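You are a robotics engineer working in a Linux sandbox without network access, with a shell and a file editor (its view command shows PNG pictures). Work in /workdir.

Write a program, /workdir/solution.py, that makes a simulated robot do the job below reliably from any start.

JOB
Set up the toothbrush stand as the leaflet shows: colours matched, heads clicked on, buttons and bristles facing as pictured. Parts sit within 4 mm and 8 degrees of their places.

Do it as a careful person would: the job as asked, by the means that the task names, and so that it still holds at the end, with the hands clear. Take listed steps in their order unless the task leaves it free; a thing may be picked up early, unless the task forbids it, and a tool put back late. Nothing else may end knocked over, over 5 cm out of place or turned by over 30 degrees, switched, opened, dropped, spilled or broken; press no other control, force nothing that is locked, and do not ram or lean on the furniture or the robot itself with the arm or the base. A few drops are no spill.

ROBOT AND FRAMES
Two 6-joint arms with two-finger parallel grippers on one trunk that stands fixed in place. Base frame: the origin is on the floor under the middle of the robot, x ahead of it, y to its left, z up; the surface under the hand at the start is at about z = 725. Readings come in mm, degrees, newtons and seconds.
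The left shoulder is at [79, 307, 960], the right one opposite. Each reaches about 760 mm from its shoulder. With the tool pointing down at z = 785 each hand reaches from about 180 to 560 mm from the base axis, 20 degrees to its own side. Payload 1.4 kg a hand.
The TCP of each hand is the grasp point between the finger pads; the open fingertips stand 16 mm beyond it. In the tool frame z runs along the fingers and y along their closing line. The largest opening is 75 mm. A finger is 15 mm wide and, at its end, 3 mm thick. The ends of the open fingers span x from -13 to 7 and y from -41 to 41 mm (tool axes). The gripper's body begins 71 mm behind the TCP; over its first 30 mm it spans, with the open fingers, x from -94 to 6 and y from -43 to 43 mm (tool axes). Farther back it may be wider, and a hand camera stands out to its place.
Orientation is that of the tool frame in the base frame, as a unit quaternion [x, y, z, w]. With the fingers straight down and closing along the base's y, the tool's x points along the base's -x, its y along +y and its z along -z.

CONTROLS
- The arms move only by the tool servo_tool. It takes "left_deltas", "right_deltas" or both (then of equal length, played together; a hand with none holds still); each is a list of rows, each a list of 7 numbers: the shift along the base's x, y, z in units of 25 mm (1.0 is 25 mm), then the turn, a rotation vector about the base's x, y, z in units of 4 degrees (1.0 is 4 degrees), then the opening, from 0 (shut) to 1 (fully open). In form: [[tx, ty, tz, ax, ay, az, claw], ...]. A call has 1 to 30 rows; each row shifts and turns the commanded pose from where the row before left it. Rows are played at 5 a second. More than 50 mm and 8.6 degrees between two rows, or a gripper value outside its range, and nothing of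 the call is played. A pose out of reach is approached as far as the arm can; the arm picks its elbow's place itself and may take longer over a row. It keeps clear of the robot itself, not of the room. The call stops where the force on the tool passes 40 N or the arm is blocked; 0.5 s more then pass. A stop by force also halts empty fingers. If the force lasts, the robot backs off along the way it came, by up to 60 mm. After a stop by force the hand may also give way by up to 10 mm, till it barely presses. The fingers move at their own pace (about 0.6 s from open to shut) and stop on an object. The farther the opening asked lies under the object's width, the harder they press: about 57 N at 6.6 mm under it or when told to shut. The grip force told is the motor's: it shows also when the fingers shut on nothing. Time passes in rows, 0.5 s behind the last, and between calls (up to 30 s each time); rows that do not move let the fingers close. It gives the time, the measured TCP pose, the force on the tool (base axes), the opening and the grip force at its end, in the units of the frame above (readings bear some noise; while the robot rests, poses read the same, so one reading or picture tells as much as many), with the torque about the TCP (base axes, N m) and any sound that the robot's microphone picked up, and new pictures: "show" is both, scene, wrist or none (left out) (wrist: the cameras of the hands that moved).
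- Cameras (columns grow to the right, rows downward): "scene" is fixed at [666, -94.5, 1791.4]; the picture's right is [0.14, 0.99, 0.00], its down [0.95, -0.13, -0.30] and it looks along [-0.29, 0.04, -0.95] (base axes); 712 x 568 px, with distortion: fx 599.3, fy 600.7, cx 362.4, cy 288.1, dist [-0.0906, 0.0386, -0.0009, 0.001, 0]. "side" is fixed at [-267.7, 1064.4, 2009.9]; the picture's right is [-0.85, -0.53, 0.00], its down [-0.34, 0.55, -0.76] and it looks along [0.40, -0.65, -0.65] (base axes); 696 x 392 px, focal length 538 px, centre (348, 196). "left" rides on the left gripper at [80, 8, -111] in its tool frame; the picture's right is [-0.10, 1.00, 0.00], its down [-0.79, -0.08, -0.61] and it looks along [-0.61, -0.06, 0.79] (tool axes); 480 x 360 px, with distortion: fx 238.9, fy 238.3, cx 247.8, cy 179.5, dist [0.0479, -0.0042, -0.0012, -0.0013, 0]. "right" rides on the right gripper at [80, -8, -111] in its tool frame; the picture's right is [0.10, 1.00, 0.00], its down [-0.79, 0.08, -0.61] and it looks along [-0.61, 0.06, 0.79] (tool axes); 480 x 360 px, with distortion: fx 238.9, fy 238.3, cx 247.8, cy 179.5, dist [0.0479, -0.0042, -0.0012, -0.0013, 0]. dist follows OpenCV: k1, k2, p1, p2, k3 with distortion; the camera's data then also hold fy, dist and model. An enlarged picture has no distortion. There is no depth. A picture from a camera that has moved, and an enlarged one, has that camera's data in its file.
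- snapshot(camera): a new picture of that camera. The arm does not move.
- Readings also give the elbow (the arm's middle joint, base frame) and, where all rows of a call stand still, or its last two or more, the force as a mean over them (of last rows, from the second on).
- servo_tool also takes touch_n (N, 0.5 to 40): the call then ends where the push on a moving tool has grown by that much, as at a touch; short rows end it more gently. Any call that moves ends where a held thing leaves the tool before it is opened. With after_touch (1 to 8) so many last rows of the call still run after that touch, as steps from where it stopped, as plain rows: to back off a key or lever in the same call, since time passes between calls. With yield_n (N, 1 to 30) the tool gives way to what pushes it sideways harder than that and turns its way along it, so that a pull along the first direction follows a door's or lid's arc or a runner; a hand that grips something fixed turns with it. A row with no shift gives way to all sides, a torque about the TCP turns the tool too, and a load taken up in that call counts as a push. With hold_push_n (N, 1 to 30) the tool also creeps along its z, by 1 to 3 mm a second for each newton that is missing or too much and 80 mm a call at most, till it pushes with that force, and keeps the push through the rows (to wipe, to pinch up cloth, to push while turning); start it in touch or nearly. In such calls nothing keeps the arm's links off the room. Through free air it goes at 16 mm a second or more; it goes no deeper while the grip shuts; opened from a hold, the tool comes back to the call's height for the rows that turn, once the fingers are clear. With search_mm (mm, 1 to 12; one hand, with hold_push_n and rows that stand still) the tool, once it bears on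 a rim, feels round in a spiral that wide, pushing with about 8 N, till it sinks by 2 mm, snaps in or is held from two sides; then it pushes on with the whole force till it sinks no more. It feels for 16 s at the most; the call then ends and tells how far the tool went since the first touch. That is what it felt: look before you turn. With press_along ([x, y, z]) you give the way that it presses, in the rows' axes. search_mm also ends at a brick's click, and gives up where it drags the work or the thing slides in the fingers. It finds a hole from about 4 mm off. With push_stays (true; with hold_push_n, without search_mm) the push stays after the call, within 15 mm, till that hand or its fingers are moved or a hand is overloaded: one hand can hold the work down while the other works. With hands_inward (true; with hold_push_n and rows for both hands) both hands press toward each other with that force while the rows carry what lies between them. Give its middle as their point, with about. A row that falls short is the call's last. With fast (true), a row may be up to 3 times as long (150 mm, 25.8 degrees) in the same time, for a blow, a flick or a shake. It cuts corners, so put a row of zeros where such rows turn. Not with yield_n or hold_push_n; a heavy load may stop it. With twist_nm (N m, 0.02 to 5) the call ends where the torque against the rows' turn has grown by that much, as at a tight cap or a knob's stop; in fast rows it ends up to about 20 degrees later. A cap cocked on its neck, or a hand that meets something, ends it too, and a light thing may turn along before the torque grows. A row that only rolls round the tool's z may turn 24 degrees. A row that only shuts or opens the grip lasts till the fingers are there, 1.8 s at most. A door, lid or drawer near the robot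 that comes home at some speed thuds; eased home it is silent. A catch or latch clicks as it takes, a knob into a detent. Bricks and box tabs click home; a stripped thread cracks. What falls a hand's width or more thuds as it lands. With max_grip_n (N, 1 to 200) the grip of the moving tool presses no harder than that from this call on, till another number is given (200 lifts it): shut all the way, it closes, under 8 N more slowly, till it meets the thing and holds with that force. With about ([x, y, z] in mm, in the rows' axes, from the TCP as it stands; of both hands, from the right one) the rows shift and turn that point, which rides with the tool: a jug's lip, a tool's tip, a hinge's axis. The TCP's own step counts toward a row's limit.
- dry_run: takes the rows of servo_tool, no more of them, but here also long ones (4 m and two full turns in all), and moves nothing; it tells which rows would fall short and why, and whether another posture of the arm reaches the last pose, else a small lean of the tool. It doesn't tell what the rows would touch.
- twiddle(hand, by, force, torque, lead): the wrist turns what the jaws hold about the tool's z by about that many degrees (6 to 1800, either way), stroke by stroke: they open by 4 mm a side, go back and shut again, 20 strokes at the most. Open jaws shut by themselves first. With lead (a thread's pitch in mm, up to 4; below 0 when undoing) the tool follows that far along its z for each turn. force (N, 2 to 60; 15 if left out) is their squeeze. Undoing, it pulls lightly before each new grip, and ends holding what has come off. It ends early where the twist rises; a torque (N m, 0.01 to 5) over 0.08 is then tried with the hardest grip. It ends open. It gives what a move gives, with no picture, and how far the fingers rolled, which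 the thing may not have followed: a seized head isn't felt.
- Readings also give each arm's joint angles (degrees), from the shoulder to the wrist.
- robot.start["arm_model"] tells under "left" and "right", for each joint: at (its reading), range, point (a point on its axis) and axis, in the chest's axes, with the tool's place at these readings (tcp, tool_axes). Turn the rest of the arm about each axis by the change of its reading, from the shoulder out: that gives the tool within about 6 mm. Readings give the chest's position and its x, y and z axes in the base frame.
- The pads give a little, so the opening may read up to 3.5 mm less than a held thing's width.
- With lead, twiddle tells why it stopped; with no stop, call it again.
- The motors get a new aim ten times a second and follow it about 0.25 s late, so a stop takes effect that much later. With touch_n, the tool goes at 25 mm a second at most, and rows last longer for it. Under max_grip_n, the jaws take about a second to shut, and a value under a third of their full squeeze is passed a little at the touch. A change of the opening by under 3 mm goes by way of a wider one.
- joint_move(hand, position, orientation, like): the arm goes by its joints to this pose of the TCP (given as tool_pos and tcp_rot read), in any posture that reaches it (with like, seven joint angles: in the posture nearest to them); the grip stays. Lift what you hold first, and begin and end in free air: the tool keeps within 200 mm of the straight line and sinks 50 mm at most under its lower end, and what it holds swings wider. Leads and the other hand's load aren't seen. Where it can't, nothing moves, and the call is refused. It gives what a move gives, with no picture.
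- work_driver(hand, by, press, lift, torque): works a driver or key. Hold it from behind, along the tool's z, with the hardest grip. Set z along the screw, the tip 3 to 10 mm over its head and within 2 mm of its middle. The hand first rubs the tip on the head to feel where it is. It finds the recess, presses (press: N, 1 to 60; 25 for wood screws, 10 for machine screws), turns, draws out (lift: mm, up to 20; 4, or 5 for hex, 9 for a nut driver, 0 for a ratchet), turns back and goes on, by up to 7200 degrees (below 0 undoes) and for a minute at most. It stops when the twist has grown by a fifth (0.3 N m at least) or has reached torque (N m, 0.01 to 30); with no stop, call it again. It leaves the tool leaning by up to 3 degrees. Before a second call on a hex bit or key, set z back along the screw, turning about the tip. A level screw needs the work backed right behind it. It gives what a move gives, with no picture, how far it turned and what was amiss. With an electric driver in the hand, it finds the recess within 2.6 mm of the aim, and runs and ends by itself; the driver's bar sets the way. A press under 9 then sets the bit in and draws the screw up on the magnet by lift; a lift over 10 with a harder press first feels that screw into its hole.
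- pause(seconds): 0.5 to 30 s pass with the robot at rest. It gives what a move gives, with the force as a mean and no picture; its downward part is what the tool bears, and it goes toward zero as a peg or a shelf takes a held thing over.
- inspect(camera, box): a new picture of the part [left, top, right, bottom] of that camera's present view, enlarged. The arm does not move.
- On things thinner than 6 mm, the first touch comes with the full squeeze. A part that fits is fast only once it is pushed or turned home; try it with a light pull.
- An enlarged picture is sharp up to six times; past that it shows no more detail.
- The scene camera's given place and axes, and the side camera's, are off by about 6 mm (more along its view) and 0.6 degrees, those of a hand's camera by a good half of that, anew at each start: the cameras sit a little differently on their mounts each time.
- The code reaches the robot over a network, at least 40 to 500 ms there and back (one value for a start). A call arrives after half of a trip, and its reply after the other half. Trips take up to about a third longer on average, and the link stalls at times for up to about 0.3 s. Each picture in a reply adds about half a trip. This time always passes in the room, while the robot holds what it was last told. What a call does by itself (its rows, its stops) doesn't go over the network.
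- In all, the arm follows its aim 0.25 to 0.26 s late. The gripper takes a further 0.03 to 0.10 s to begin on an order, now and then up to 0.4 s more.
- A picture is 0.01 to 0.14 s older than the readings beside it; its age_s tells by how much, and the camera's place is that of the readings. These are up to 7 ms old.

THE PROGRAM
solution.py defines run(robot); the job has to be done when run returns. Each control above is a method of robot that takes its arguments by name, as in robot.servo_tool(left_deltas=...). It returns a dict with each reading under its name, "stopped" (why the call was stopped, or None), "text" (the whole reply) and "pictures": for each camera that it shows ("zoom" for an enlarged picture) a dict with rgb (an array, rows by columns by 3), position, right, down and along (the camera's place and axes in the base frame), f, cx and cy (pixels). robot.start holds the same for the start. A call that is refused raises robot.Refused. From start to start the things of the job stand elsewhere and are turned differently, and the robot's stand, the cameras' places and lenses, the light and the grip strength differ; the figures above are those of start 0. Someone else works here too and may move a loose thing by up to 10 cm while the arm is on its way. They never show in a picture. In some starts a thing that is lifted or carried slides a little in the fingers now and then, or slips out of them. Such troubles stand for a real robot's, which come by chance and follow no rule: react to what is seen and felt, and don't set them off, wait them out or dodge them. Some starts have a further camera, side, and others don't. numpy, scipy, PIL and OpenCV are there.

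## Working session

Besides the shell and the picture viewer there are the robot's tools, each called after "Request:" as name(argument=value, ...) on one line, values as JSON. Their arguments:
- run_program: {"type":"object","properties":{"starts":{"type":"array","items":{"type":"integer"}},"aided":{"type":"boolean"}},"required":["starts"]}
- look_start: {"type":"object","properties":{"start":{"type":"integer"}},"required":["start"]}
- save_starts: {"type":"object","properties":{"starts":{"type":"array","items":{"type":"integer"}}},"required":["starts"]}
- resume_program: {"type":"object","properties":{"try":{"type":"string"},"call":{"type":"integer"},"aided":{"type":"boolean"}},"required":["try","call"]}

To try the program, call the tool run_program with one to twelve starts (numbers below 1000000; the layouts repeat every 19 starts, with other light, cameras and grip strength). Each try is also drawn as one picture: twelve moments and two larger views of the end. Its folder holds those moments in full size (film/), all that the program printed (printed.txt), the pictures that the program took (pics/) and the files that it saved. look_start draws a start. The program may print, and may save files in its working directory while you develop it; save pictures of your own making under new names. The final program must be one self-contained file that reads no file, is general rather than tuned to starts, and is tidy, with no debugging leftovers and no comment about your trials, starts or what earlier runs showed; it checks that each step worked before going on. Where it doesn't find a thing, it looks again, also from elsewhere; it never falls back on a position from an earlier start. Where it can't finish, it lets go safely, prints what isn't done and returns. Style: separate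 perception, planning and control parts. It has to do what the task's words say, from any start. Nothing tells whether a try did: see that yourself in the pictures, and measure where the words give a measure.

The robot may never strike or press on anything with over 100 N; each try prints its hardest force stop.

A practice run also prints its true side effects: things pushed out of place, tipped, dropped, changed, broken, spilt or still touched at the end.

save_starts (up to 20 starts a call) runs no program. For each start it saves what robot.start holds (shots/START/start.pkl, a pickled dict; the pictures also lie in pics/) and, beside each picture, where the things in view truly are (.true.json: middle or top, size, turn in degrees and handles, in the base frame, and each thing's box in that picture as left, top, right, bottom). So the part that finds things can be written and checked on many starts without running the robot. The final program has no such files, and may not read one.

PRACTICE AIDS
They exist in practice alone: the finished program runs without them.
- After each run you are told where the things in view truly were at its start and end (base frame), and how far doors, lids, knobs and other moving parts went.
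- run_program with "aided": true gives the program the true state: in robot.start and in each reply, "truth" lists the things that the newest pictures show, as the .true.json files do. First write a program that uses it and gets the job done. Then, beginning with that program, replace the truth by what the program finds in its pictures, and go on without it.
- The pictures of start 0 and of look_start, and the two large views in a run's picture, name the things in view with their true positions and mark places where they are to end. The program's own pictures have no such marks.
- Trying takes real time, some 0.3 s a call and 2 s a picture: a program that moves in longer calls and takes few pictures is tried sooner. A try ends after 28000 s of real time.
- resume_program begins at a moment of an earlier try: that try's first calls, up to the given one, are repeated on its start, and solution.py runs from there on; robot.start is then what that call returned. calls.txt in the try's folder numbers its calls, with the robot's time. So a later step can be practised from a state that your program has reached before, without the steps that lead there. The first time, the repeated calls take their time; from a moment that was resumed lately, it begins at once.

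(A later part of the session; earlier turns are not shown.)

```bash
cd /workdir; cat src/50_scene.py
```

```text
# =====================================================================
# Perception, part 3: the scene. Known things are followed from picture to
# picture; unknown and missing ones are searched for by their colour.
# =====================================================================

# For each kind of thing: its solids, the colour to search for, and the yaws that look different.
KINDS = {
    'stand': (stand_solids, 'slate', 360), 'rack': (rack_solids, 'sky', 180), 'holder': (holder_solids, 'white', 180),
    'beaker': (beaker_solids, 'yellow', 0), 'handle': (handle_solids, None, 0),
    'dispenser': (dispenser_solids, 'teal', 0), 'ring': (ring_solids, None, 0), 'head': (head_solids, None, 0),
    'leaflet': (leaflet_solids, None, 0),
}
FLOORS = {'stand': STAND_FLOOR, 'rack': RACK_FLOOR, 'holder': HOLDER_FLOOR}
FRONTS = {'handle': 'white', 'head': 'blue'}                # the colour of what marks the front
WHOLES = {'head': 'tufts', 'dispenser': 'tube'}             # the mixture of colours that the whole part shows
LYING = {'handle': 90, 'dispenser': 90, 'beaker': 93.2, 'ring': 90, 'head': 90.8}   # the lean of a fallen part
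PLAN_X, PLAN_Y = np.arange(100, 1000, 5.0), np.arange(-700, 700, 5.0)


class Thing(Node):
    def __init__(self, kind, label=None):
        solids, key, self.yaws = KINDS[kind]
        super().__init__(kind if label is None else f'{label} {kind}', np.eye(4),
                         solids=solids(label) if label in COLOURS else solids())
        self.kind, self.label = kind, label
        self.round, self.radius = kind in LYING and kind not in FRONTS, self.solids[0].points[:, 0].max()
        self.known, self.faced = False, kind not in FRONTS
        self.glimpsed = False                   # found again, but from where standing and lying look alike
        self.seen = self.missed = 0             # the last pictures that showed it, and that should have
        points = np.vstack([solid.points for solid in self.solids])
        self.box = np.array([points.min(0), points.max(0)])
        self.middle = np.array([0, 0, self.box[1, 2] / 2])
        self.patches = [solid for solid in self.solids if solid.colour == (key or label) and solid.traced]
        self.whole = [Solid(WHOLES[kind], np.vstack([solid.points for solid in self.solids[:3 if kind == 'head' else 4]]))
                      ] if kind in WHOLES else []

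    @property
    def shape(self):
        """The solids to look for; the button or bristles are left out while the front is unknown."""
        return self.solids if self.faced else self.solids[:-1]

    @property
    def lost(self):
        return not self.known or self.missed > self.seen

    def question(self, count):
        """From now on it counts as lost, unless a picture after this one shows it."""
        self.missed = max(self.missed, count + 0.5)

    @property
    def lying(self):
        return lean_of(self.pose) > 45

    def placed(self):
        pose = self.pose
        return [(solid, pose) for solid in self.shape]

    def level_doubt(self, pose, deviation):
        """A covariance in the thing's own axes at this pose, from deviations in base axes about its middle."""
        return carried(deviation, frame(pose[:3, :3].T, self.middle))

    def slack(self):
        """The covariance of how far it may have been nudged, or have slid in the fingers, unnoticed."""
        if isinstance(self.parent, Hand):
            return carried(np.array([3, 1, 4, 2 * DEG, 6 * DEG, 2 * DEG]), inverse(self.local)) \
                + np.diag(spread(0, 2, 0, 4) ** 2)
        if self.lying:
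            return self.level_doubt(self.pose, spread(6, 4, 5, 6)) + np.diag(spread(0, 0, 0, 20) ** 2)
        return np.diag((spread(6, 0.3, 0.3, 4) if self.parent is None else spread(1, 2, 2, 8)) ** 2)

    def span(self, low=0.0, high=np.inf):
        """The corners of a box around the part of the thing between two heights."""
        box = self.box.clip((-np.inf, -np.inf, low), (np.inf, np.inf, high))
        return apply(self.pose, np.array(list(itertools.product(*box.T))))


class Scene:
    def __init__(self, start):
        self.belief, self.hands, self.cameras, self.mounts = Belief(), {}, {}, {}
        for name in HANDS:
            self.hands[name] = self.belief.add(Hand(name, self._reading(start, name)), Hand.DEVIATION)
        for name, picture in start['pictures'].items():
            pose, hand = picture_pose(picture), self.hands.get(name)
            if hand:
                self.mounts[name] = pose = inverse(hand.reading) @ pose
            deviation = spread(2.2, 4.6, 0.3, 0.3) if hand else spread(5, 10, 0.6, 0.6)
            self.cameras[name] = self.belief.add(Node(name, pose, hand), deviation)
        labels = {'handle': COLOURS, 'ring': COLOURS, 'head': ('first', 'second', 'third')}
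        things = [Thing(kind, label) for kind in KINDS for label in labels.get(kind, [None])]
        self.things = {thing.name: self.belief.add(thing, np.zeros(6)) for thing in things}
        self.lenses, self.samples = dict(start['pictures']), {name: [] for name in self.cameras}
        self.wood, self.count, self.edges = {}, 0, None
        self.plan = np.zeros((3, len(PLAN_X), len(PLAN_Y)), np.float32)
        self.read(start)

    @staticmethod
    def _reading(reply, name):
        return frame(Rotation.from_quat(reply[f'{name}_tcp_rot']).as_matrix(), reply[f'{name}_tool_pos'])

    def read(self, reply):
        for name, hand in self.hands.items():
            if f'{name}_tool_pos' in reply:
                hand.take_reading(self._reading(reply, name), self.belief)
                hand.opening = reply[f'{name}_width']

    def known(self, *kinds):
        return [thing for thing in self.things.values() if thing.known and (not kinds or thing.kind in kinds)]

    def see(self, name, picture, enlarged=False, search=True):
        """Takes in one picture of the named camera."""
        hand = self.hands.get(name)
        if hand:
            hand.take_reading(picture_pose(picture) @ inverse(self.mounts[name]), self.belief)
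        if not enlarged and len(self.samples[name]) < 5:
            self.samples[name].append(picture)
            self.wood[name] = wood_colour(self.samples[name])
        if self.wood.get(name) is None:
            return None
        self.count += 1
        view = View(picture, self.cameras[name], self.wood[name])
        if hand and hand.held is None and not enlarged:
            self._see_fingers(view, hand)
        for thing in self._in_view(view):
            self._follow(view, thing)
        for thing in self.things.values():
            if search and thing.glimpsed and thing.parent is None and self._from_above(view, thing):
                thing.known = False
            if search and thing.lost and thing.parent is None:
                self._search(view, thing)
            if not thing.faced and thing.seen == self.count:
                self._find_front(view, thing)
        if not enlarged and not self.things['leaflet'].known:
            self._map(view)
        return view

    def solids(self, *but):
        """The solids of the arms and the known things with their poses, but for those of the given nodes."""
        return [item for node in (*self.hands.values(), *self.known()) if node not in but for item in node.placed()]

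    def clear_share(self, name, camera, points, placed):
        """The share of the points that the named camera would see from this pose, past the given solids."""
        back, lens = inverse(camera), self.lenses[name]
        seen = apply(back, points)
        pixels = (lens['cx'], lens['cy']) + lens['f'] * seen[:, :2] / seen[:, 2:].clip(1, None)
        inside = ((pixels > 20) & (pixels < np.array(lens['rgb'].shape[1::-1]) - 20)).all(1) & (seen[:, 2] > 20)
        if not inside.any():
            return 0.0
        return np.mean(inside & (first_hits(unit(seen), [(solid, back @ pose) for solid, pose in placed])[0] > norm(seen)))

    # ----- following known things -----

    def _others(self, view, *but):
        back = inverse(view.camera.pose)
        return [(solid, back @ pose) for solid, pose in self.solids(*but)]

    def _in_view(self, view):
        """The known things in the picture, the clearest first."""
        back, weights = inverse(view.camera.pose), {}
        for thing in self.known():
            outline = Outline(view, thing.shape, back @ thing.pose, [])
            if len(outline):
                outline = Outline(view, thing.shape, back @ thing.pose, self._others(view, thing))
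                weights[thing] = len(outline) * (0.3 if thing.kind in ('head', 'ring', 'holder') else 1)
        return sorted((thing for thing in weights if weights[thing]), key=weights.get, reverse=True)

    def _see_fingers(self, view, hand):
        pose, jacobian = self.belief.relative(hand, view.camera)
        doubt = self.belief.doubt(hand, view.camera)
        match = Match(view, hand.fingers(), pose, doubt + np.diag(spread(0.3, 0.3, 0.1, 0.1) ** 2), [])
        if match.count > 20 and match.support > 0.7 and match.surprise < 25:
            self.belief.update(jacobian, *match.blurred(spread(0.4, 0.4, 0.5, 0.5)))

    def _follow(self, view, thing):
        """Matches a thing where it is expected and, if that fits badly, as if it or its base had been nudged."""
        self.belief.loosen(thing, thing.slack() / 3600)
        pose, jacobian = self.belief.relative(thing, view.camera)
        doubt, others = self.belief.doubt(thing, view.camera), self._others(view, thing)
        match = Match(view, thing.shape, pose, doubt, others)
        if match.count < 12:
            return
        nudges, root = [(thing, thing.slack())], thing.root
        if isinstance(root, Hand):
            nudges.append((thing, 9 * thing.slack()))
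        elif root is not thing and root.seen < self.count:
            nudges.append((root, root.slack()))
        for node, slack in nudges:
            if match.support < 0.8 or match.surprise > 25:
                carry = adjoint(inverse(thing.pose) @ node.pose)
                wider = Match(view, thing.shape, pose, doubt + carry @ slack @ carry.T, others)
                better = wider.found.sum() > (0.9 if match.surprise > 25 else 1.25) * match.found.sum()
                if better and wider.count >= 30 and wider.support > 0.78 and wider.surprise < 25:
                    self.belief.loosen(node, slack)
                    match = wider
                    break
        if match.surprise < 25 and match.support > (0.6 if match.certain else 0.75):
            self.belief.update(jacobian, *match.blurred(spread(0.15, 0.15, 0.08, self._yaw_blur(view, thing, match))))
            if match.count >= 20:
                thing.seen = self.count
        elif match.count >= 20 and match.filled < 0.3:
            thing.missed = self.count

    @staticmethod
    def _yaw_blur(view, thing, match):
        """Which way a button or bristles face shows well only where they are seen in full, from the front."""
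        if thing.kind not in FRONTS:
            return 0.08
        pose, mark = inverse(view.camera.pose) @ thing.pose, thing.solids[-1]
        eye = unit(inverse(pose)[:3, 3] - mark.centre)
        pixels = view.project(apply(pose, mark.points))
        whole = (pixels > 5).all() and (pixels < view.size - 5).all()
        facing = eye[1] < -0.47 if thing.kind == 'handle' else eye[2] > 0.9 or (eye[1] < 0 and abs(eye[0]) < 0.35)
        shown = match.found[match.outline.owner == len(thing.solids) - 1].sum()
        return 1.0 if whole and facing and shown >= (10 if thing.kind == 'handle' else 24) else 40.0

    def _find_front(self, view, thing):
        """Turns the thing so that its button or bristles lie where the picture shows them."""
        mark, yaws = thing.solids[-1], np.arange(0, 360, 5)
        poses = inverse(view.camera.pose) @ thing.pose @ turn('z', yaws)
        spots = apply(poses, np.array([[0, mark.points[:, 1].min() + 1, mark.centre[2]]]))[:, 0]
        rays, pixels = unit(spots), view.project(spots)
        size = view.focal * 10 / spots[:, 2] * (rays * poses[:, :3, 1]).sum(1)
        if thing.kind == 'head':
            size = np.where(size > -0.5 * size.max(), size.max(), 0)
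        hidden = first_hits(rays, self._others(view, thing))[0] < norm(spots) - 3
        evidence = sample(view.share[FRONTS[thing.kind]], pixels) * ((size > 3) & view.contains(pixels) & ~hidden)
        if (evidence > 0.6).sum() >= 3:
            mean = np.sum(evidence ** 4 * np.exp(1j * yaws * DEG))
            if abs(mean) > (0.9 if thing.kind == 'handle' else 0.75) * np.sum(evidence ** 4):
                self.belief.hang(thing, thing.parent, turn('z', np.angle(mean) / DEG))
                self.belief.loosen(thing, spread(0, 0, 0, 10 if thing.kind == 'handle' else 20))
                thing.faced = True

    # ----- searching -----

    def floor_at(self, point, thing):
        """The height of what a thing at this point stands on."""
        for plate_ in self.known(*FLOORS):
            local = apply(inverse(plate_.pose), np.array([point]))[0]
            if thing.kind not in FLOORS and (np.abs(local[:2]) < plate_.solids[0].points[:, :2].max(0)).all():
                return TABLE_Z + FLOORS[plate_.kind]
        return TABLE_Z

    def _guesses(self, view, thing, solid, attitudes, blob):
        """Poses, in one of the attitudes, in which this solid of the thing would cover the blob, with the overlap."""
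        camera, area = view.camera.pose, cv2.contourArea(blob)
        moments = cv2.moments(blob)
        ray = camera[:3, :3] @ view.rays(np.array([moments['m10'], moments['m01']]) / moments['m00'])
        back, poses, overlaps = inverse(camera), [], []
        for attitude in attitudes if ray[2] < -0.1 else []:
            centre, floor = apply(attitude, solid.centre[None])[0], TABLE_Z
            for _ in range(2):
                point = camera[:3, 3] + ray * (floor + centre[2] - camera[2, 3]) / ray[2]
                floor = self.floor_at(point, thing)
            poses.append(shift(*(point - centre)) @ attitude)
            polygon = view.silhouette(solid, back @ poses[-1])
            shared = 0 if polygon is None else cv2.intersectConvexConvex(polygon, blob)[0]
            overlaps.append(shared and shared / (cv2.contourArea(polygon) + area - shared))
            if not poses[1:] and (polygon is None or not 0.15 < area / cv2.contourArea(polygon) < 3):
                break
        peaks = ndimage.maximum_filter1d(overlaps or [0], 9, mode='wrap')
        return [(overlap, pose) for overlap, peak, pose in zip(overlaps, peaks, poses) if overlap == peak > 0.3]

    def _plausible(self, view, thing, pose):
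        """Whether a thing can be there: on the table, and not inside another one."""
        if not (PLAN_X[0] < pose[0, 3] < PLAN_X[-1] and PLAN_Y[0] < pose[1, 3] < PLAN_Y[-1]):
            return False
        middle = apply(pose, thing.solids[0].centre[None])
        for other in self.known():
            local = apply(inverse(other.pose), middle)[0]
            if other is not thing and other.kind != 'holder' and not other.lost and any(
                    (solid.planes[:, :3] @ local + solid.planes[:, 3]).max() < 0 for solid in other.solids):
                return False
        if thing.seen and self.edges is not None:
            return self.inland(middle[0]) > -10
        angles = np.linspace(0, 2 * np.pi, 16, endpoint=False)
        size = np.abs(thing.solids[0].points[:, :2]).max(0) + (30 if thing.kind == 'handle' else 10)
        around = np.c_[np.c_[np.cos(angles), np.sin(angles)] * size * 1.3, np.zeros(16)]
        pixels = view.project(apply(inverse(view.camera.pose) @ pose, around))
        return sample(view.share['wood'] + view.share['sky'], pixels).mean() > 0.3

    def _candidates(self, view, thing, others):
        """Likely poses, the best first. A part that was seen before may have fallen over since."""
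        attitudes, patches = [turn('z', np.arange(0, max(thing.yaws, 1), 6))], thing.patches
        if thing.seen and thing.kind in LYING:
            attitudes.append(turn('z', np.arange(0, 360, 6)) @ shift(z=thing.radius) @ turn('x', LYING[thing.kind]))
            patches = patches + thing.whole
        guesses = []
        for patch in patches:
            like = ('dark', patch.colour, *MIXTURES.get(patch.colour, ())) if thing.seen else ()
            known = [(solid, pose) for solid, pose in others if solid.colour in like
                     or (solid.colour == 'dark' and solid.radius < 75 and view.camera.parent)]
            for blob in view.blobs(patch.colour, cv2.dilate(view.mask(known), np.ones((7, 7), np.uint8))):
                guesses += [guess for each in attitudes for guess in self._guesses(view, thing, patch, each, blob)]
        return [pose for _, pose in sorted(guesses, key=lambda guess: -guess[0]) if self._plausible(view, thing, pose)]

    def _from_above(self, view, thing):
        """Whether the view shows all of the thing, large and so steeply that it tells standing from lying."""
        seen = apply(inverse(view.camera.pose), thing.span())
        sight = view.camera.pose[:3, 3] - apply(thing.pose, thing.middle[None])[0]
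        return unit(sight)[2] > 0.8 and view.focal > 1.3 * norm(sight) and view.contains(view.project(seen)).all()

    def _search(self, view, thing):
        others, back, best, score = self._others(view, thing), inverse(view.camera.pose), None, 0
        shape = thing.solids[:-1] if thing.kind in FRONTS else thing.solids
        for pose in self._candidates(view, thing, others)[:6 if thing.seen else 4]:
            doubt = thing.level_doubt(pose, spread(10, 2, 3, 8) if lean_of(pose) > 45 else
                                      spread(14, 3 if thing.kind == 'handle' else 0.2, 0.1, 6))
            carry = adjoint(inverse(back @ pose))
            match = Match(view, shape, back @ pose, carry @ self.belief.doubt(view.camera, None) @ carry.T + doubt, others)
            if match.count >= (14 if thing.kind == 'ring' else 50) and match.support > 0.78 and match.filled > 0.6:
                if match.support * match.count ** 0.25 > score:
                    best, score = (pose, doubt, match), match.support * match.count ** 0.25
        if best:
            pose, doubt, match = best
            self.belief.reset(thing, None, pose, doubt)
            self.belief.update(self.belief.relative(thing, view.camera)[1], match.information, match.pull)
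            thing.glimpsed = thing.seen > 0 and thing.kind in LYING and not self._from_above(view, thing)
            thing.known, thing.seen, thing.faced = True, self.count, thing.kind not in FRONTS
            if thing.kind == 'rack':
                self._find_heads(view, thing)

    def _find_heads(self, view, rack):
        """Turns the rack so that its heads stand where the picture shows them."""
        heads = [thing for thing in self.things.values() if thing.kind == 'head']
        places = [shift(x, RACK_Y, RACK_FLOOR) for x in RACK_X]
        axis = np.vstack([apply(place, np.array([(0, 0, z) for z in range(25, 70, 5)])) for place in places])
        pixels = view.project(apply(inverse(view.camera.pose) @ rack.pose @ turn('z', [0, 180]), axis))
        shown = sample(view.share['bristle'], pixels).mean(1)
        if abs(shown[0] - shown[1]) < 0.25 and any(head.parent is rack or not head.seen for head in heads):
            rack.known = False
            return
        self.belief.hang(rack, None, turn('z', 180 * shown.argmax()))
        for head, place in zip(heads, places):
            if not head.seen:
                self.belief.reset(head, rack, place, spread(0.4, 0.3, 0.6, 3))
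                head.known, head.faced, head.seen = True, True, self.count

    def settle(self, thing):
        """Takes in that a thing stands upright on what lies under it."""
        pose = thing.pose
        upright = shift(*pose[:2, 3], self.floor_at(pose[:3, 3], thing)) @ turn('z', yaw_of(pose))
        self.belief.pin(thing, None, upright, spread(1e3, 0.2, 0.2, 1e3))

    # ----- the table and the leaflet -----

    def _map(self, view):
        """Adds the picture to a plan of the table's plane: how often seen, as wood and as white."""
        points = np.stack(np.broadcast_arrays(PLAN_X[:, None], PLAN_Y, TABLE_Z), -1)
        seen = apply(inverse(view.camera.pose), points)
        pixels = view.project(seen).clip(-1, 2000)
        hidden = cv2.dilate(view.mask(self._others(view)), np.ones((5, 5), np.uint8))
        doubt = self.belief.doubt(view.camera, None)
        blur = np.trace(doubt[:3, :3]) + np.trace(doubt[3:5, 3:5]) * (norm(seen) ** 2 / (view.camera.pose[2, 3] - TABLE_Z)) ** 2
        weight = (seen[..., 2] > 50) * view.contains(pixels) * (sample(hidden, pixels) == 0) * 100 / (100 + blur)
        self.plan += weight * np.stack([np.ones_like(weight), *(sample(view.share[c], pixels) for c in ('wood', 'white'))])

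    def find_table(self):
        """The table is the hull of the largest wooden patch."""
        wood = ndimage.binary_opening(self.plan[1] > 0.7 * (self.plan[0] + 0.05), iterations=3)
        patches, count = ndimage.label(wood)
        if count:
            i, j = np.nonzero(patches == 1 + np.bincount(patches[wood] - 1).argmax())
            self.edges = ConvexHull(np.c_[PLAN_X[i], PLAN_Y[j]]).equations

    def inland(self, points):
        """How far points lie inside the table's edges."""
        return -(points[..., :2] @ self.edges[:, :2].T + self.edges[:, 2]).max(-1)

    def find_leaflet(self):
        """The leaflet's lower edge has white behind it, and wood before it and at both ends."""
        wood, white = self.plan[1:] / (self.plan[0] + 0.05)
        grid = np.stack(np.broadcast_arrays(np.arange(-55, 56)[:, None] * 5.0, np.arange(-55, 56) * 5.0, 0.0), -1)
        best = 0
        for yaw in range(0, 360, 3):
            x, y = np.moveaxis(apply(turn('z', -yaw), grid)[..., :2], -1, 0)
            behind, before = (np.abs(x) < 205) & (0 < y) & (y < 50), (np.abs(x) < 205) & (-30 < y) & (y < 0)
            ends = (np.abs(np.abs(x) - 230) < 15) & (-10 < y) & (y < 25)
            score = sum(cv2.filter2D(image, -1, (part / part.sum()).astype(np.float32), borderType=cv2.BORDER_CONSTANT)
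                        for image, part in ((white - wood, behind), (wood - white, before), (wood - white, ends)))
            if score.max() > best:
                best, (i, j) = score.max(), np.unravel_index(score.argmax(), score.shape)
                pose = shift(PLAN_X[i], PLAN_Y[j], TABLE_Z) @ turn('z', yaw)
        if best > 1.4:
            self.belief.reset(self.things['leaflet'], None, pose, np.zeros(6))
            self.things['leaflet'].known = True
        return best
```

```bash
cd /workdir; cat src/60_reach.py src/62_transfer.py
```

```text
# =====================================================================
# Planning, part 1: clearances, grasps and ways through the air.
# =====================================================================

FAR = 25.0                                  # clearances are not told apart beyond this
ROOM = 18.0                                 # with less clearance the hand only moves straight and slowly
GRACE = 2.2                                 # mm and degrees by which margins may shrink once a part is in the hand
STRAIGHT_ELBOW = np.arctan2(FOREARM[1], FOREARM[0]) / DEG - 90
HEADINGS, TILTS = np.arange(0, 360, 10), np.arange(-90, 91, 10)
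BACK_OFF = 45.0
LEVERS = np.array([9, 8, 6, 4, 3, 2])        # about how many mm the hand moves for a degree of each joint
OPEN, SHUT = 75.0, 0.0
# For each kind: width, opening for the approach, place of the axis along the pads, heights of the fingertips.
GRIPS = {'handle': (27, 41, 0, (54, 72, 92)), 'dispenser': (28, 42, 0, (44, 62, 82)),
         'beaker': (50, 66, 0, (32, 46, 58)), 'head': (13.6, 28, 11, (7.5,)), 'ring': (18, 32, 15, (1.8,)),
         'stand': (37.4, 52, 10, (STAND_FLOOR + 5, STAND_FLOOR + 11))}


def distances(points, solid, poses):
    """For each pose of a solid, its distance from the nearest of the points."""
    result, reach = np.full(len(poses), FAR), solid.radius + FAR
    if len(poses):
        centres = apply(poses, solid.centre[None])[:, 0]
        points = points[((points > centres.min(0) - reach) & (points < centres.max(0) + reach)).all(1)]
        for first in range(0, len(poses), 400):
            rows, columns = np.nonzero(cdist(centres[first:first + 400], points) < reach)
            rows += first
            local = np.einsum('ni,nij->nj', points[columns] - poses[rows, :3, 3], poses[rows, :3, :3])
            np.minimum.at(result, rows, (local @ solid.bounds[:, :3].T + solid.bounds[:, 3]).max(1))
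    return result


def cloud_of(placed):
    return np.vstack([np.zeros((0, 3))] + [apply(pose, solid.cloud) for solid, pose in placed])


def clearance(points, placed, floor=TABLE_Z):
    """How far solids at stacks of poses stay from the points and the floor. Fingertips may come 3 mm closer."""
    return np.min([np.minimum(distances(points, solid, poses), apply(poses, solid.points)[..., 2].min(1) - floor)
                   + 3 * (solid.colour == 'dark' and solid.traced) for solid, poses in placed], axis=0)


def strain(joints, grace=0.0):
    """Cost of a posture: it grows toward the joints' ends and the straight elbow, and is inf too near them."""
    low = np.maximum(JOINT_LOW, np.where(np.arange(6) == 2, STRAIGHT_ELBOW + 8, -180))
    room = np.minimum(joints - low, JOINT_HIGH - joints).min(-1) + grace
    cost = np.square(np.maximum(1 - room / 20, 0)) + np.square(joints[..., 4:] / (90, 150)).sum(-1)
    return np.where(room > 3, cost, np.inf)


def crowding(gaps):
    return np.where(gaps > 4, 2 * np.square(np.maximum(1 - gaps / 16, 0)), np.inf)


@functools.cache
def grasps(kind):
    """Tool poses in a thing's frame, by heading, tilt and height, with the thing's axis between the pads."""
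    _, _, along, heights = GRIPS[kind]
    across = (1 + 3.6 * np.clip(TILTS / 25, -1, 1)) * along / 15
    poses = turn('y', 180 - TILTS) @ shift(-across, 0, -along)
    tip = FINGER_SOLIDS[1][0].points
    lowest = apply(poses, tip[tip[:, 2] > 14])[..., 2].min(1)
    return turn('z', HEADINGS)[:, None, None] @ shift(z=np.array(heights) - lowest[:, None]) @ poses[:, None]


def retreats(tools, rise=None):
    """The poses along which the open hand comes and goes; with rise, also those of the lift."""
    poses = [tools @ shift(z=-back) for back in (0, BACK_OFF / 2, BACK_OFF)]
    return poses + ([] if rise is None else [shift(z=rise) @ tools])


def hand_gaps(points, tools, opening):
    """How far the open hand stays from the points while it comes and goes."""
    return np.min([clearance(points, [(solid, poses) for solid in hand_solids('left')[:3]]
                             + placed_fingers(poses, opening), -np.inf) for poses in retreats(tools)], axis=0)


@functools.cache
def grasp_costs(kind, faced=True):
    """Cost of each grasp by itself: the hand must clear the thing, and the fingers its button or bristles."""
    (width, opening, *_), tools = GRIPS[kind], grasps(kind)
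    solids = Thing(kind, COLOURS[0] if kind in ('handle', 'ring') else None).solids
    body = solids[:-1] if kind in ('handle', 'head') else solids
    gaps = hand_gaps(cloud_of([(solid, np.eye(4)) for solid in body]), tools[0].reshape(-1, 4, 4), opening + 2)
    costs = np.where(gaps > 3, 0, np.inf).reshape(tools.shape[1:3]) + np.zeros(tools.shape[:3])
    if kind in ('handle', 'head'):
        least = {'handle': 0.5, 'head': -2.6}[kind]
        gaps = np.min([distances(solids[-1].cloud, *item) for item in
                       placed_fingers(tools.reshape(-1, 4, 4), width - 2)], axis=0).reshape(costs.shape)
        gaps = gaps if faced else gaps.min(0)
        costs += np.where(gaps > least, 0.3 * np.maximum(1 - (gaps - least) / 3, 0), np.inf)
    weight = 1.0 if kind in ('head', 'ring') else 0.5
    return costs + weight * np.minimum(np.square((TILTS - 18) / 28), 4)[:, None]


def lying_grasps(thing):
    """Tool poses in a fallen part's frame, by tilt and height, that close level and keep the fingertips off what
    it lies on; with their costs."""
    down = thing.pose[:3, :3].T @ -UP
    down, headings = unit(down * (1, 1, 0)), np.arctan2(down[1], down[0]) / DEG + np.where(TILTS < 0, 180, 0)
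    tools = turn('z', headings)[:, None] @ grasps(thing.kind)[0]
    excess = (apply(tools, FINGER_SOLIDS[1][0].points) @ down).max(-1) - (thing.radius - 1.8)
    costs = grasp_costs(thing.kind, thing.faced)[np.round(headings / 10).astype(int) % len(HEADINGS), np.arange(len(TILTS))]
    return frame(position=-excess.clip(0, None)[..., None] * down) @ tools, costs + np.where(excess < 4, 0, np.inf)


def reach_costs(hand, tools, rise):
    """What it takes to reach grasps at these tool poses, to come and go and to lift, if nothing is in the way."""
    return np.maximum(*(strain(hand.joints_for(poses)) for poses in (tools, shift(z=rise) @ tools)))


class Space:
    """The room in which one arm moves: the things and the other arm, but for the given ones."""

    def __init__(self, scene, name, *but):
        self.hand = scene.hands[name]
        self.grace = GRACE if self.hand.held else 0.0
        self.points = cloud_of([item for node in (*scene.known(), scene.hands[OTHER[name]])
                                if not any(node.rides_on(left_out) for left_out in (self.hand, *but))
                                for item in node.placed()] + [(BEAM, np.eye(4))])

    def gaps(self, joints, opening, load=None):
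        placed = self.hand.placed(joints, opening)
        tools = placed[len(ARM_SOLIDS)][1]
        carried = [(solid, tools @ load.local) for solid in load.solids] if load else []
        return clearance(self.points, placed + carried)

    def costs(self, tools, opening, rise, costs):
        """Adds to the costs of grasps at these tool poses what it takes to reach them, come, go and lift."""
        costs, shape = np.array(costs, float).ravel(), np.shape(costs)
        joints = [self.hand.joints_for(poses) for poses in retreats(tools.reshape(-1, 4, 4), rise)]
        costs += np.max([strain(each, self.grace) for each in joints], axis=0)
        gaps = np.full(len(costs), FAR)
        for each in joints:
            alive = np.isfinite(costs) & (gaps > 4)
            if alive.any():
                gaps[alive] = np.minimum(gaps[alive], self.gaps(each[alive], opening) + self.grace)
        return (costs + crowding(gaps)).reshape(shape)

    def _steps(self, corners):
        """Joint angles along straight lines between corners, close enough together to be checked."""
        pieces = [corners[:1]]
        for a, b in zip(corners, corners[1:]):
            count = int(np.abs(b - a) @ LEVERS / 14) + 1
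            pieces.append(np.linspace(a, b, count + 1)[1:])
        return np.vstack(pieces)

    def _routes(self, ends):
        """Routes between two postures by corners above and behind them, the shortest first."""
        random, rises, corners = np.random.default_rng(0), np.array([25, 50, 80, 120, 170, 230]), []
        for joints, tool in zip(ends, self.hand.frames_at(ends)[-1]):
            inward = unit((ARM_BASE[self.hand.name] - tool[:3, 3]) * (1, 1, 0))
            poses = np.vstack([frame(position=rises[:, None] * (UP + pull * inward)) @ tool for pull in (0, 0.7)]
                              + [tool @ shift(z=-rises[:4])])
            every = np.vstack([self.hand.joints_for(poses), joints + rises[1:, None] * (0, -0.12, 0, 0.04, 0, 0)])
            corners.append(np.vstack([joints, every[np.isfinite(strain(every))]]))
        routes = [np.array([ends[0], a, b, ends[1]]) for a in corners[0] for b in corners[1]]
        for _ in range(300):
            a, b = (each[random.integers(len(each))] for each in corners)
            middle = (a + b) / 2 + random.normal((0, -12, 0, 0, 0, 0), (12, 15, 15, 20, 15, 15))
            if np.isfinite(strain(middle)):
                routes.append(np.array([ends[0], a, middle, b, ends[1]]))
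        return sorted(routes, key=lambda route: norm(np.diff(route, axis=0) * LEVERS).sum() + 60 * len(route))

    def _lead(self, joints, opening):
        """Short steps from a posture straight out to where there is room, coming no nearer to anything."""
        tool, leads = self.hand.frames_at(joints)[-1], []
        for direction in (-tool[:3, 2], unit(UP - tool[:3, 2]), UP):
            steps = self.hand.joints_for(moved(tool, np.arange(8, 121, 8)[:, None] * direction))
            steps = np.vstack([joints, steps[np.minimum.accumulate(np.isfinite(strain(steps)))]])
            gaps = self.gaps(steps, opening, self.hand.held)
            clear = (np.minimum.accumulate(gaps) > gaps[0] - 1.5) & (gaps > ROOM)
            leads += [steps[:clear.argmax() + 1]] if clear.any() else []
        return min(leads, key=len, default=joints[None])

    def _crossing(self, ends, opening):
        """Steps between two postures that keep a margin, except where these do not; longer ones where there is room."""
        places, least = self.hand.frames_at(ends)[-1][:, :3, 3], self.gaps(ends, opening, self.hand.held)
        routes = self._routes(ends)
        for margin, slope, tries in ((FAR - 1, 0.25, 120), (12, 0.15, len(routes))):
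            for route in routes[:tries]:
                steps = self._steps(route)
                apart = cdist(self.hand.frames_at(steps)[-1][:, :3, 3], places)
                need = np.minimum(margin, (least - np.clip(least / 5, 1, 3) + slope * apart).min(1))
                if len(steps) > 8 and (self.gaps(steps[2::6], opening, self.hand.held) < need[2::6]).any():
                    continue
                gaps = self.gaps(steps, opening, self.hand.held)
                if (gaps >= need).all():
                    roomy = (ndimage.minimum_filter1d(gaps, 7) > FAR - 1) & (apart[:, 1] > 0)
                    return steps[~roomy | (np.arange(len(steps)) % 3 == 0)]
        return None

    def way(self, goal, opening):
        """Joint angles, a row apart, along a short and clear way to the goal."""
        start = self.hand.joints
        direct = np.linspace(start, goal, int(np.abs(goal - start) @ LEVERS / 10) + 2)
        if len(direct) < 10 and (gaps := self.gaps(direct, opening, self.hand.held)).min() > gaps[[0, -1]].min() - 0.5:
            return direct
        out, back = self._lead(start, opening), self._lead(goal, opening)[::-1]
        crossing = self._crossing(np.array([out[-1], back[0]]), opening)
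        return None if crossing is None else np.vstack([out[1:], crossing, back[1:]])


def viewpoint(scene, name, points, shown, ranges, wish):
    """Cost and joint angles for a hand's camera to see points on the shown things, from a distance within the ranges.
    wish gives the cost of each direction from the points to the camera."""
    hand, mount, random = scene.hands[name], scene.cameras[name].local, np.random.default_rng(scene.count)
    azimuth, slope, distance = random.uniform((-180, 12, ranges[0]), (180, 90, ranges[1]), (6000, 3)).T
    sight = tool_pose((0, 0, 0), azimuth, 90 - slope)[:, :3, 2]
    tools = tool_pose((0, 0, 0), azimuth + random.normal(0, 18, 6000), 90 - slope - 38 + random.normal(0, 14, 6000))
    tools[:, :3, 3] = points.mean(0) - distance[:, None] * sight - tools[:, :3, :3] @ mount[:3, 3]
    joints = hand.joints_for(tools)
    costs = strain(joints) + wish(-sight) + distance / 300 + np.nan_to_num(norm((joints - hand.joints) * LEVERS)) / 1500
    order, best = np.argsort(costs)[:min(500, np.isfinite(costs).sum())], (np.inf, None)
    if not len(order):
        return best
    placed = scene.solids(hand, *shown)
    for index in order[Space(scene, name).gaps(joints[order], OPEN) > FAR - 1][:60]:
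        if costs[index] < best[0]:
            share = scene.clear_share(name, tools[index] @ mount, points, placed + hand.placed(joints[index], OPEN)[2:])
            if share > 0.25:
                best = min(best, (costs[index] + 4 * (1 - share), joints[index]), key=lambda option: option[0])
    return best


# =====================================================================
# Planning, part 2: which hand takes a part how, and where it sets it down.
# =====================================================================

RELAY = 3.0                                 # the cost of setting a part down on the way and taking it anew
TWIST = 2.0                                 # the cost of gripping it anew in its seat to turn it
LIFT = 26.0                                 # frees a part from its cup or peg
PULL = 70.0                                 # how far a ring beyond the hands' grasp is drawn in


class Place:
    """Where a thing is set down: a pose in a base's frame (None: the room), entered from depth above it."""

    def __init__(self, base, local, depth=0.0):
        self.base, self.local, self.depth = base, local, depth

    @property
    def pose(self):
        """On a handle, the front lies midway between the handle's and the stand's."""
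        if self.base is None:
            return self.local
        off = yaw_of(self.base.local) if self.base.kind == 'handle' and self.base.parent else 0
        return self.base.pose @ turn('z', -off / 2) @ self.local

    def turned(self, yaw):
        return Place(self.base, self.local @ turn('z', yaw), self.depth)


def leaflet_steps(things):
    """The leaflet's steps in their order, each as the seats of its parts."""
    def socket(colour):
        return Place(things['stand'], shift(SOCKET_X[colour], 0, STAND_FLOOR), SOCKET_TOP - STAND_FLOOR)

    def neck(colour, z):
        return Place(things[f'{colour} handle'], shift(z=z), HANDLE_TOP - z)

    heads = [thing for thing in things.values() if thing.kind == 'head']
    return [{things[f'{colour} handle']: socket(colour) for colour in COLOURS},
            {things[f'{colour} ring']: neck(colour, SHOULDER_Z) for colour in COLOURS},
            {head: neck(colour, NECK_Z) for head, colour in zip(heads, COLOURS)},
            {things['dispenser']: socket('white')},
            {things['beaker']: Place(things['stand'], shift(PEG_X, 0, STAND_FLOOR), PEG_TOP - STAND_FLOOR)}]


def turned_costs(costs):
    """From the costs of grasps on a thing, those on the same thing turned by each of the headings."""
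    return np.stack([np.roll(costs, -step, 0) for step in range(len(HEADINGS))])


def cheapest(options):
    return min(options, key=lambda option: option[0])


class Transfer:
    """The ways to bring a part to its seat: at once, or by a free spot on the table. With no seat the part is
    only put aside, away from the points that are to be kept clear."""

    def __init__(self, scene, thing, seat, keep_clear=np.zeros((0, 3))):
        self.scene, self.thing, self.seat, self.keep_clear = scene, thing, seat, keep_clear
        self.spaces = {name: Space(scene, name, thing, scene.hands[OTHER[name]]) for name in HANDS}
        self.grasps, self.own = grasps(thing.kind), grasp_costs(thing.kind, thing.faced)
        riders = [(solid, inverse(thing.pose) @ pose) for rider in scene.known()
                  if rider.parent is thing for solid, pose in rider.placed()]
        if riders:
            gaps = hand_gaps(cloud_of(riders), self.grasps.reshape(-1, 4, 4), GRIPS[thing.kind][1])
            self.own = self.own + crowding(gaps).reshape(self.own.shape)

    def _costs(self, name, place, tools, own=0.0, checked=True):
        """Costs of tool poses in the part's frame while it is at a place."""
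        space, tools, rise = self.spaces[name], place.pose @ tools, max(place.depth + 8, LIFT)
        if not checked:
            return own + reach_costs(space.hand, tools, rise)
        return space.costs(tools, GRIPS[self.thing.kind][1], rise, own + np.zeros(tools.shape[:-2]))

    def _seat_costs(self):
        if self.seat is None:
            return dict.fromkeys(HANDS, self.own)
        costs = {name: self._costs(name, self.seat, self.grasps, self.own) for name in HANDS}
        return {name: each.min(0) + np.zeros(each.shape) if self.thing.round else each for name, each in costs.items()}

    def _onward(self, spot, checked):
        """By the yaw at which the part stands on a spot: the cost of bringing it to its seat from there."""
        usable = np.where(np.isfinite(self.own).any(0), 0, np.inf)
        there = {name: self._costs(name, spot, self.grasps, usable, checked) for name in HANDS}
        direct = np.min([(turned_costs(there[name]) + self._seat_costs[name]).min((1, 2, 3)) for name in HANDS], 0)
        again = np.min([(turned_costs(there[name]) + self.own).min((1, 2, 3)) for name in HANDS], 0)
        return np.minimum(direct, again + 2 * RELAY + min(costs.min() for costs in self._seat_costs.values()))

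    def _spots(self, radius):
        """Points on the table with room around them, each with the cost of its narrowness and distance."""
        points = np.array([(x, y, TABLE_Z) for x in range(240, 640, 45) for y in range(-450, 451, 45)])
        taken = np.vstack([self.spaces['left'].points, self.keep_clear])
        room = np.minimum(KDTree(taken[:, :2]).query(points[:, :2])[0], self.scene.inland(points))
        costs = np.square(np.maximum(1 - (room - radius) / 90, 0)) + norm(points - self.thing.pose[:3, 3]) / 1000
        return [(point, cost) for point, gap, cost in zip(points, room - radius, costs) if gap > 30]

    def _best(self, tools, sources):
        """Cost, hand, grasp and place, from the costs of taking the part by tool poses turned through the headings."""
        def choice(place, onward, extra, checked=True):
            options = []
            for name, source in sources.items():
                usable = np.where(np.isfinite(source).any(0), 0, np.inf)
                total = turned_costs(self._costs(name, place, tools, usable, checked)) + source
                total += onward[:, None, None, None] + extra
                step, *index = np.unravel_index(total.argmin(), total.shape)
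                options.append((total.min(), name, tools[tuple(index)], place.turned(HEADINGS[step])))
            return cheapest(options)

        best = (np.inf, None, None, None)
        if self.seat is not None:
            right = (HEADINGS == 0) | self.thing.round | (not self.thing.faced)
            best = choice(self.seat, np.where(right, 0, TWIST + np.abs(wrap(HEADINGS)) / 90), 0)
        relay = RELAY * (1 if self.thing.round or self.seat is None else 2)
        if best[0] > relay + min(source.min() for source in sources.values()) + 0.6:
            spots = [(Place(None, shift(*point)), relay + narrow) for point, narrow in self._spots(self.thing.radius)]
            spots = [(choice(spot, self._onward(spot, False), extra, False)[0], spot, extra) for spot, extra in spots]
            for hope, spot, extra in sorted(spots, key=lambda item: item[0])[:12]:
                if hope < best[0] - 0.3:
                    best = cheapest([best, choice(spot, self._onward(spot, True), extra)])
        return best

    def sources(self):
        here = Place(None, self.thing.pose)
        return {name: self._costs(name, here, self.grasps, self.own) for name in HANDS}

    def taking(self):
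        """For a part at rest: cost, hand, and the tool's pose in the part's frame."""
        if not self.thing.lying:
            return self._best(self.grasps, self.sources())[:3]
        (tools, own), first = lying_grasps(self.thing), np.where(HEADINGS == 0, 0, np.inf)[:, None, None]
        sources = {name: self._costs(name, Place(None, self.thing.pose), tools, own) for name in HANDS}
        best = self._best(turn('z', HEADINGS)[:, None, None] @ tools, {name: first + sources[name] for name in HANDS})
        return cheapest([best[:3]] + [(costs.min() + 6 * RELAY, name, tools.reshape(-1, 4, 4)[costs.argmin()])
                                      for name, costs in sources.items()])

    def setting(self):
        """For a part in the hand: cost and place."""
        tools = turn('z', HEADINGS)[:, None, None] @ inverse(self.thing.local)
        cost, _, _, place = self._best(tools, {self.thing.parent.name: np.where(HEADINGS == 0, 0, np.inf)[:, None, None]})
        return cost, place

    def laying(self):
        """For a fallen part in the hand: cost and place to lay it with its top toward the robot, for a better grasp."""
        thing, name = self.thing, self.thing.parent.name
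        level = turn('z', np.arctan2(thing.pose[1, 2], thing.pose[0, 2]) / DEG + 90) @ turn('x', LYING[thing.kind])
        lying = turn('z', -yaw_of(level)) @ unturned(level, thing.pose) @ shift(*-thing.middle)
        options = [(np.inf, None)]
        for point, narrow in self._spots(thing.middle[2]):
            poses = shift(*point + thing.radius * UP) @ turn('z', HEADINGS) @ lying
            outward = poses[:, :3, 2] @ unit((point - ARM_BASE[name]) * (1, 1, 0))
            costs = self.spaces[name].costs(poses @ inverse(thing.local), GRIPS[thing.kind][1], LIFT,
                                            3 * outward + narrow + norm(point - (400, 0, TABLE_Z)) / 200)
            options.append((costs.min(), Place(None, poses[costs.argmin()])))
        return cheapest(options)

    def twisting(self):
        """For a part in its seat: cost, hand and grasp to turn it toward its front, and how far that goes."""
        wanted, options = yaw_of(inverse(self.thing.pose) @ self.seat.pose), []
        usable = np.where(np.isfinite(self.own).any(0), 0, np.inf)
        for name in HANDS:
            worst = there = self._costs(name, Place(None, self.thing.pose), self.grasps, usable)
            for step in range(1, int(abs(wanted) / 10) + 2):
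                worst = np.maximum(worst, np.roll(there, -step if wanted > 0 else step, 0))
                angle = np.clip(wanted, -10 * step, 10 * step)
                total = worst + self.own + (TWIST + abs(wanted - angle) / 30 if angle != wanted else 0)
                options.append((total.min(), name, self.grasps.reshape(-1, 4, 4)[total.argmin()], angle))
        return cheapest(options)

    def drawing(self):
        """For a ring too far away to be gripped: cost, hand, the pose in which the shut fingertips rest in its
        hole, and the way to draw it."""
        options, top = [], self.thing.pose[:3, 3] + 7 * UP
        for name, space in self.spaces.items():
            inward = unit((ARM_BASE[name] - top) * (1, 1, 0))
            heading, tilt, roll = np.reshape(np.meshgrid((-15, 0, 15), range(20, 70, 4), (-90, 0, 90)), (3, -1))
            tools = tool_pose(top, heading + np.arctan2(-inward[1], -inward[0]) / DEG, tilt) @ turn('z', roll)
            tools = tools @ shift(-1, 0, -14)
            costs = np.max([space.costs(moved(tools, part * PULL * inward), SHUT, LIFT, tilt / 30) for part in (0, 0.5, 1)], 0)
            options.append((costs.min(), name, tools[costs.argmin()], PULL * inward))
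        return cheapest(options)
```

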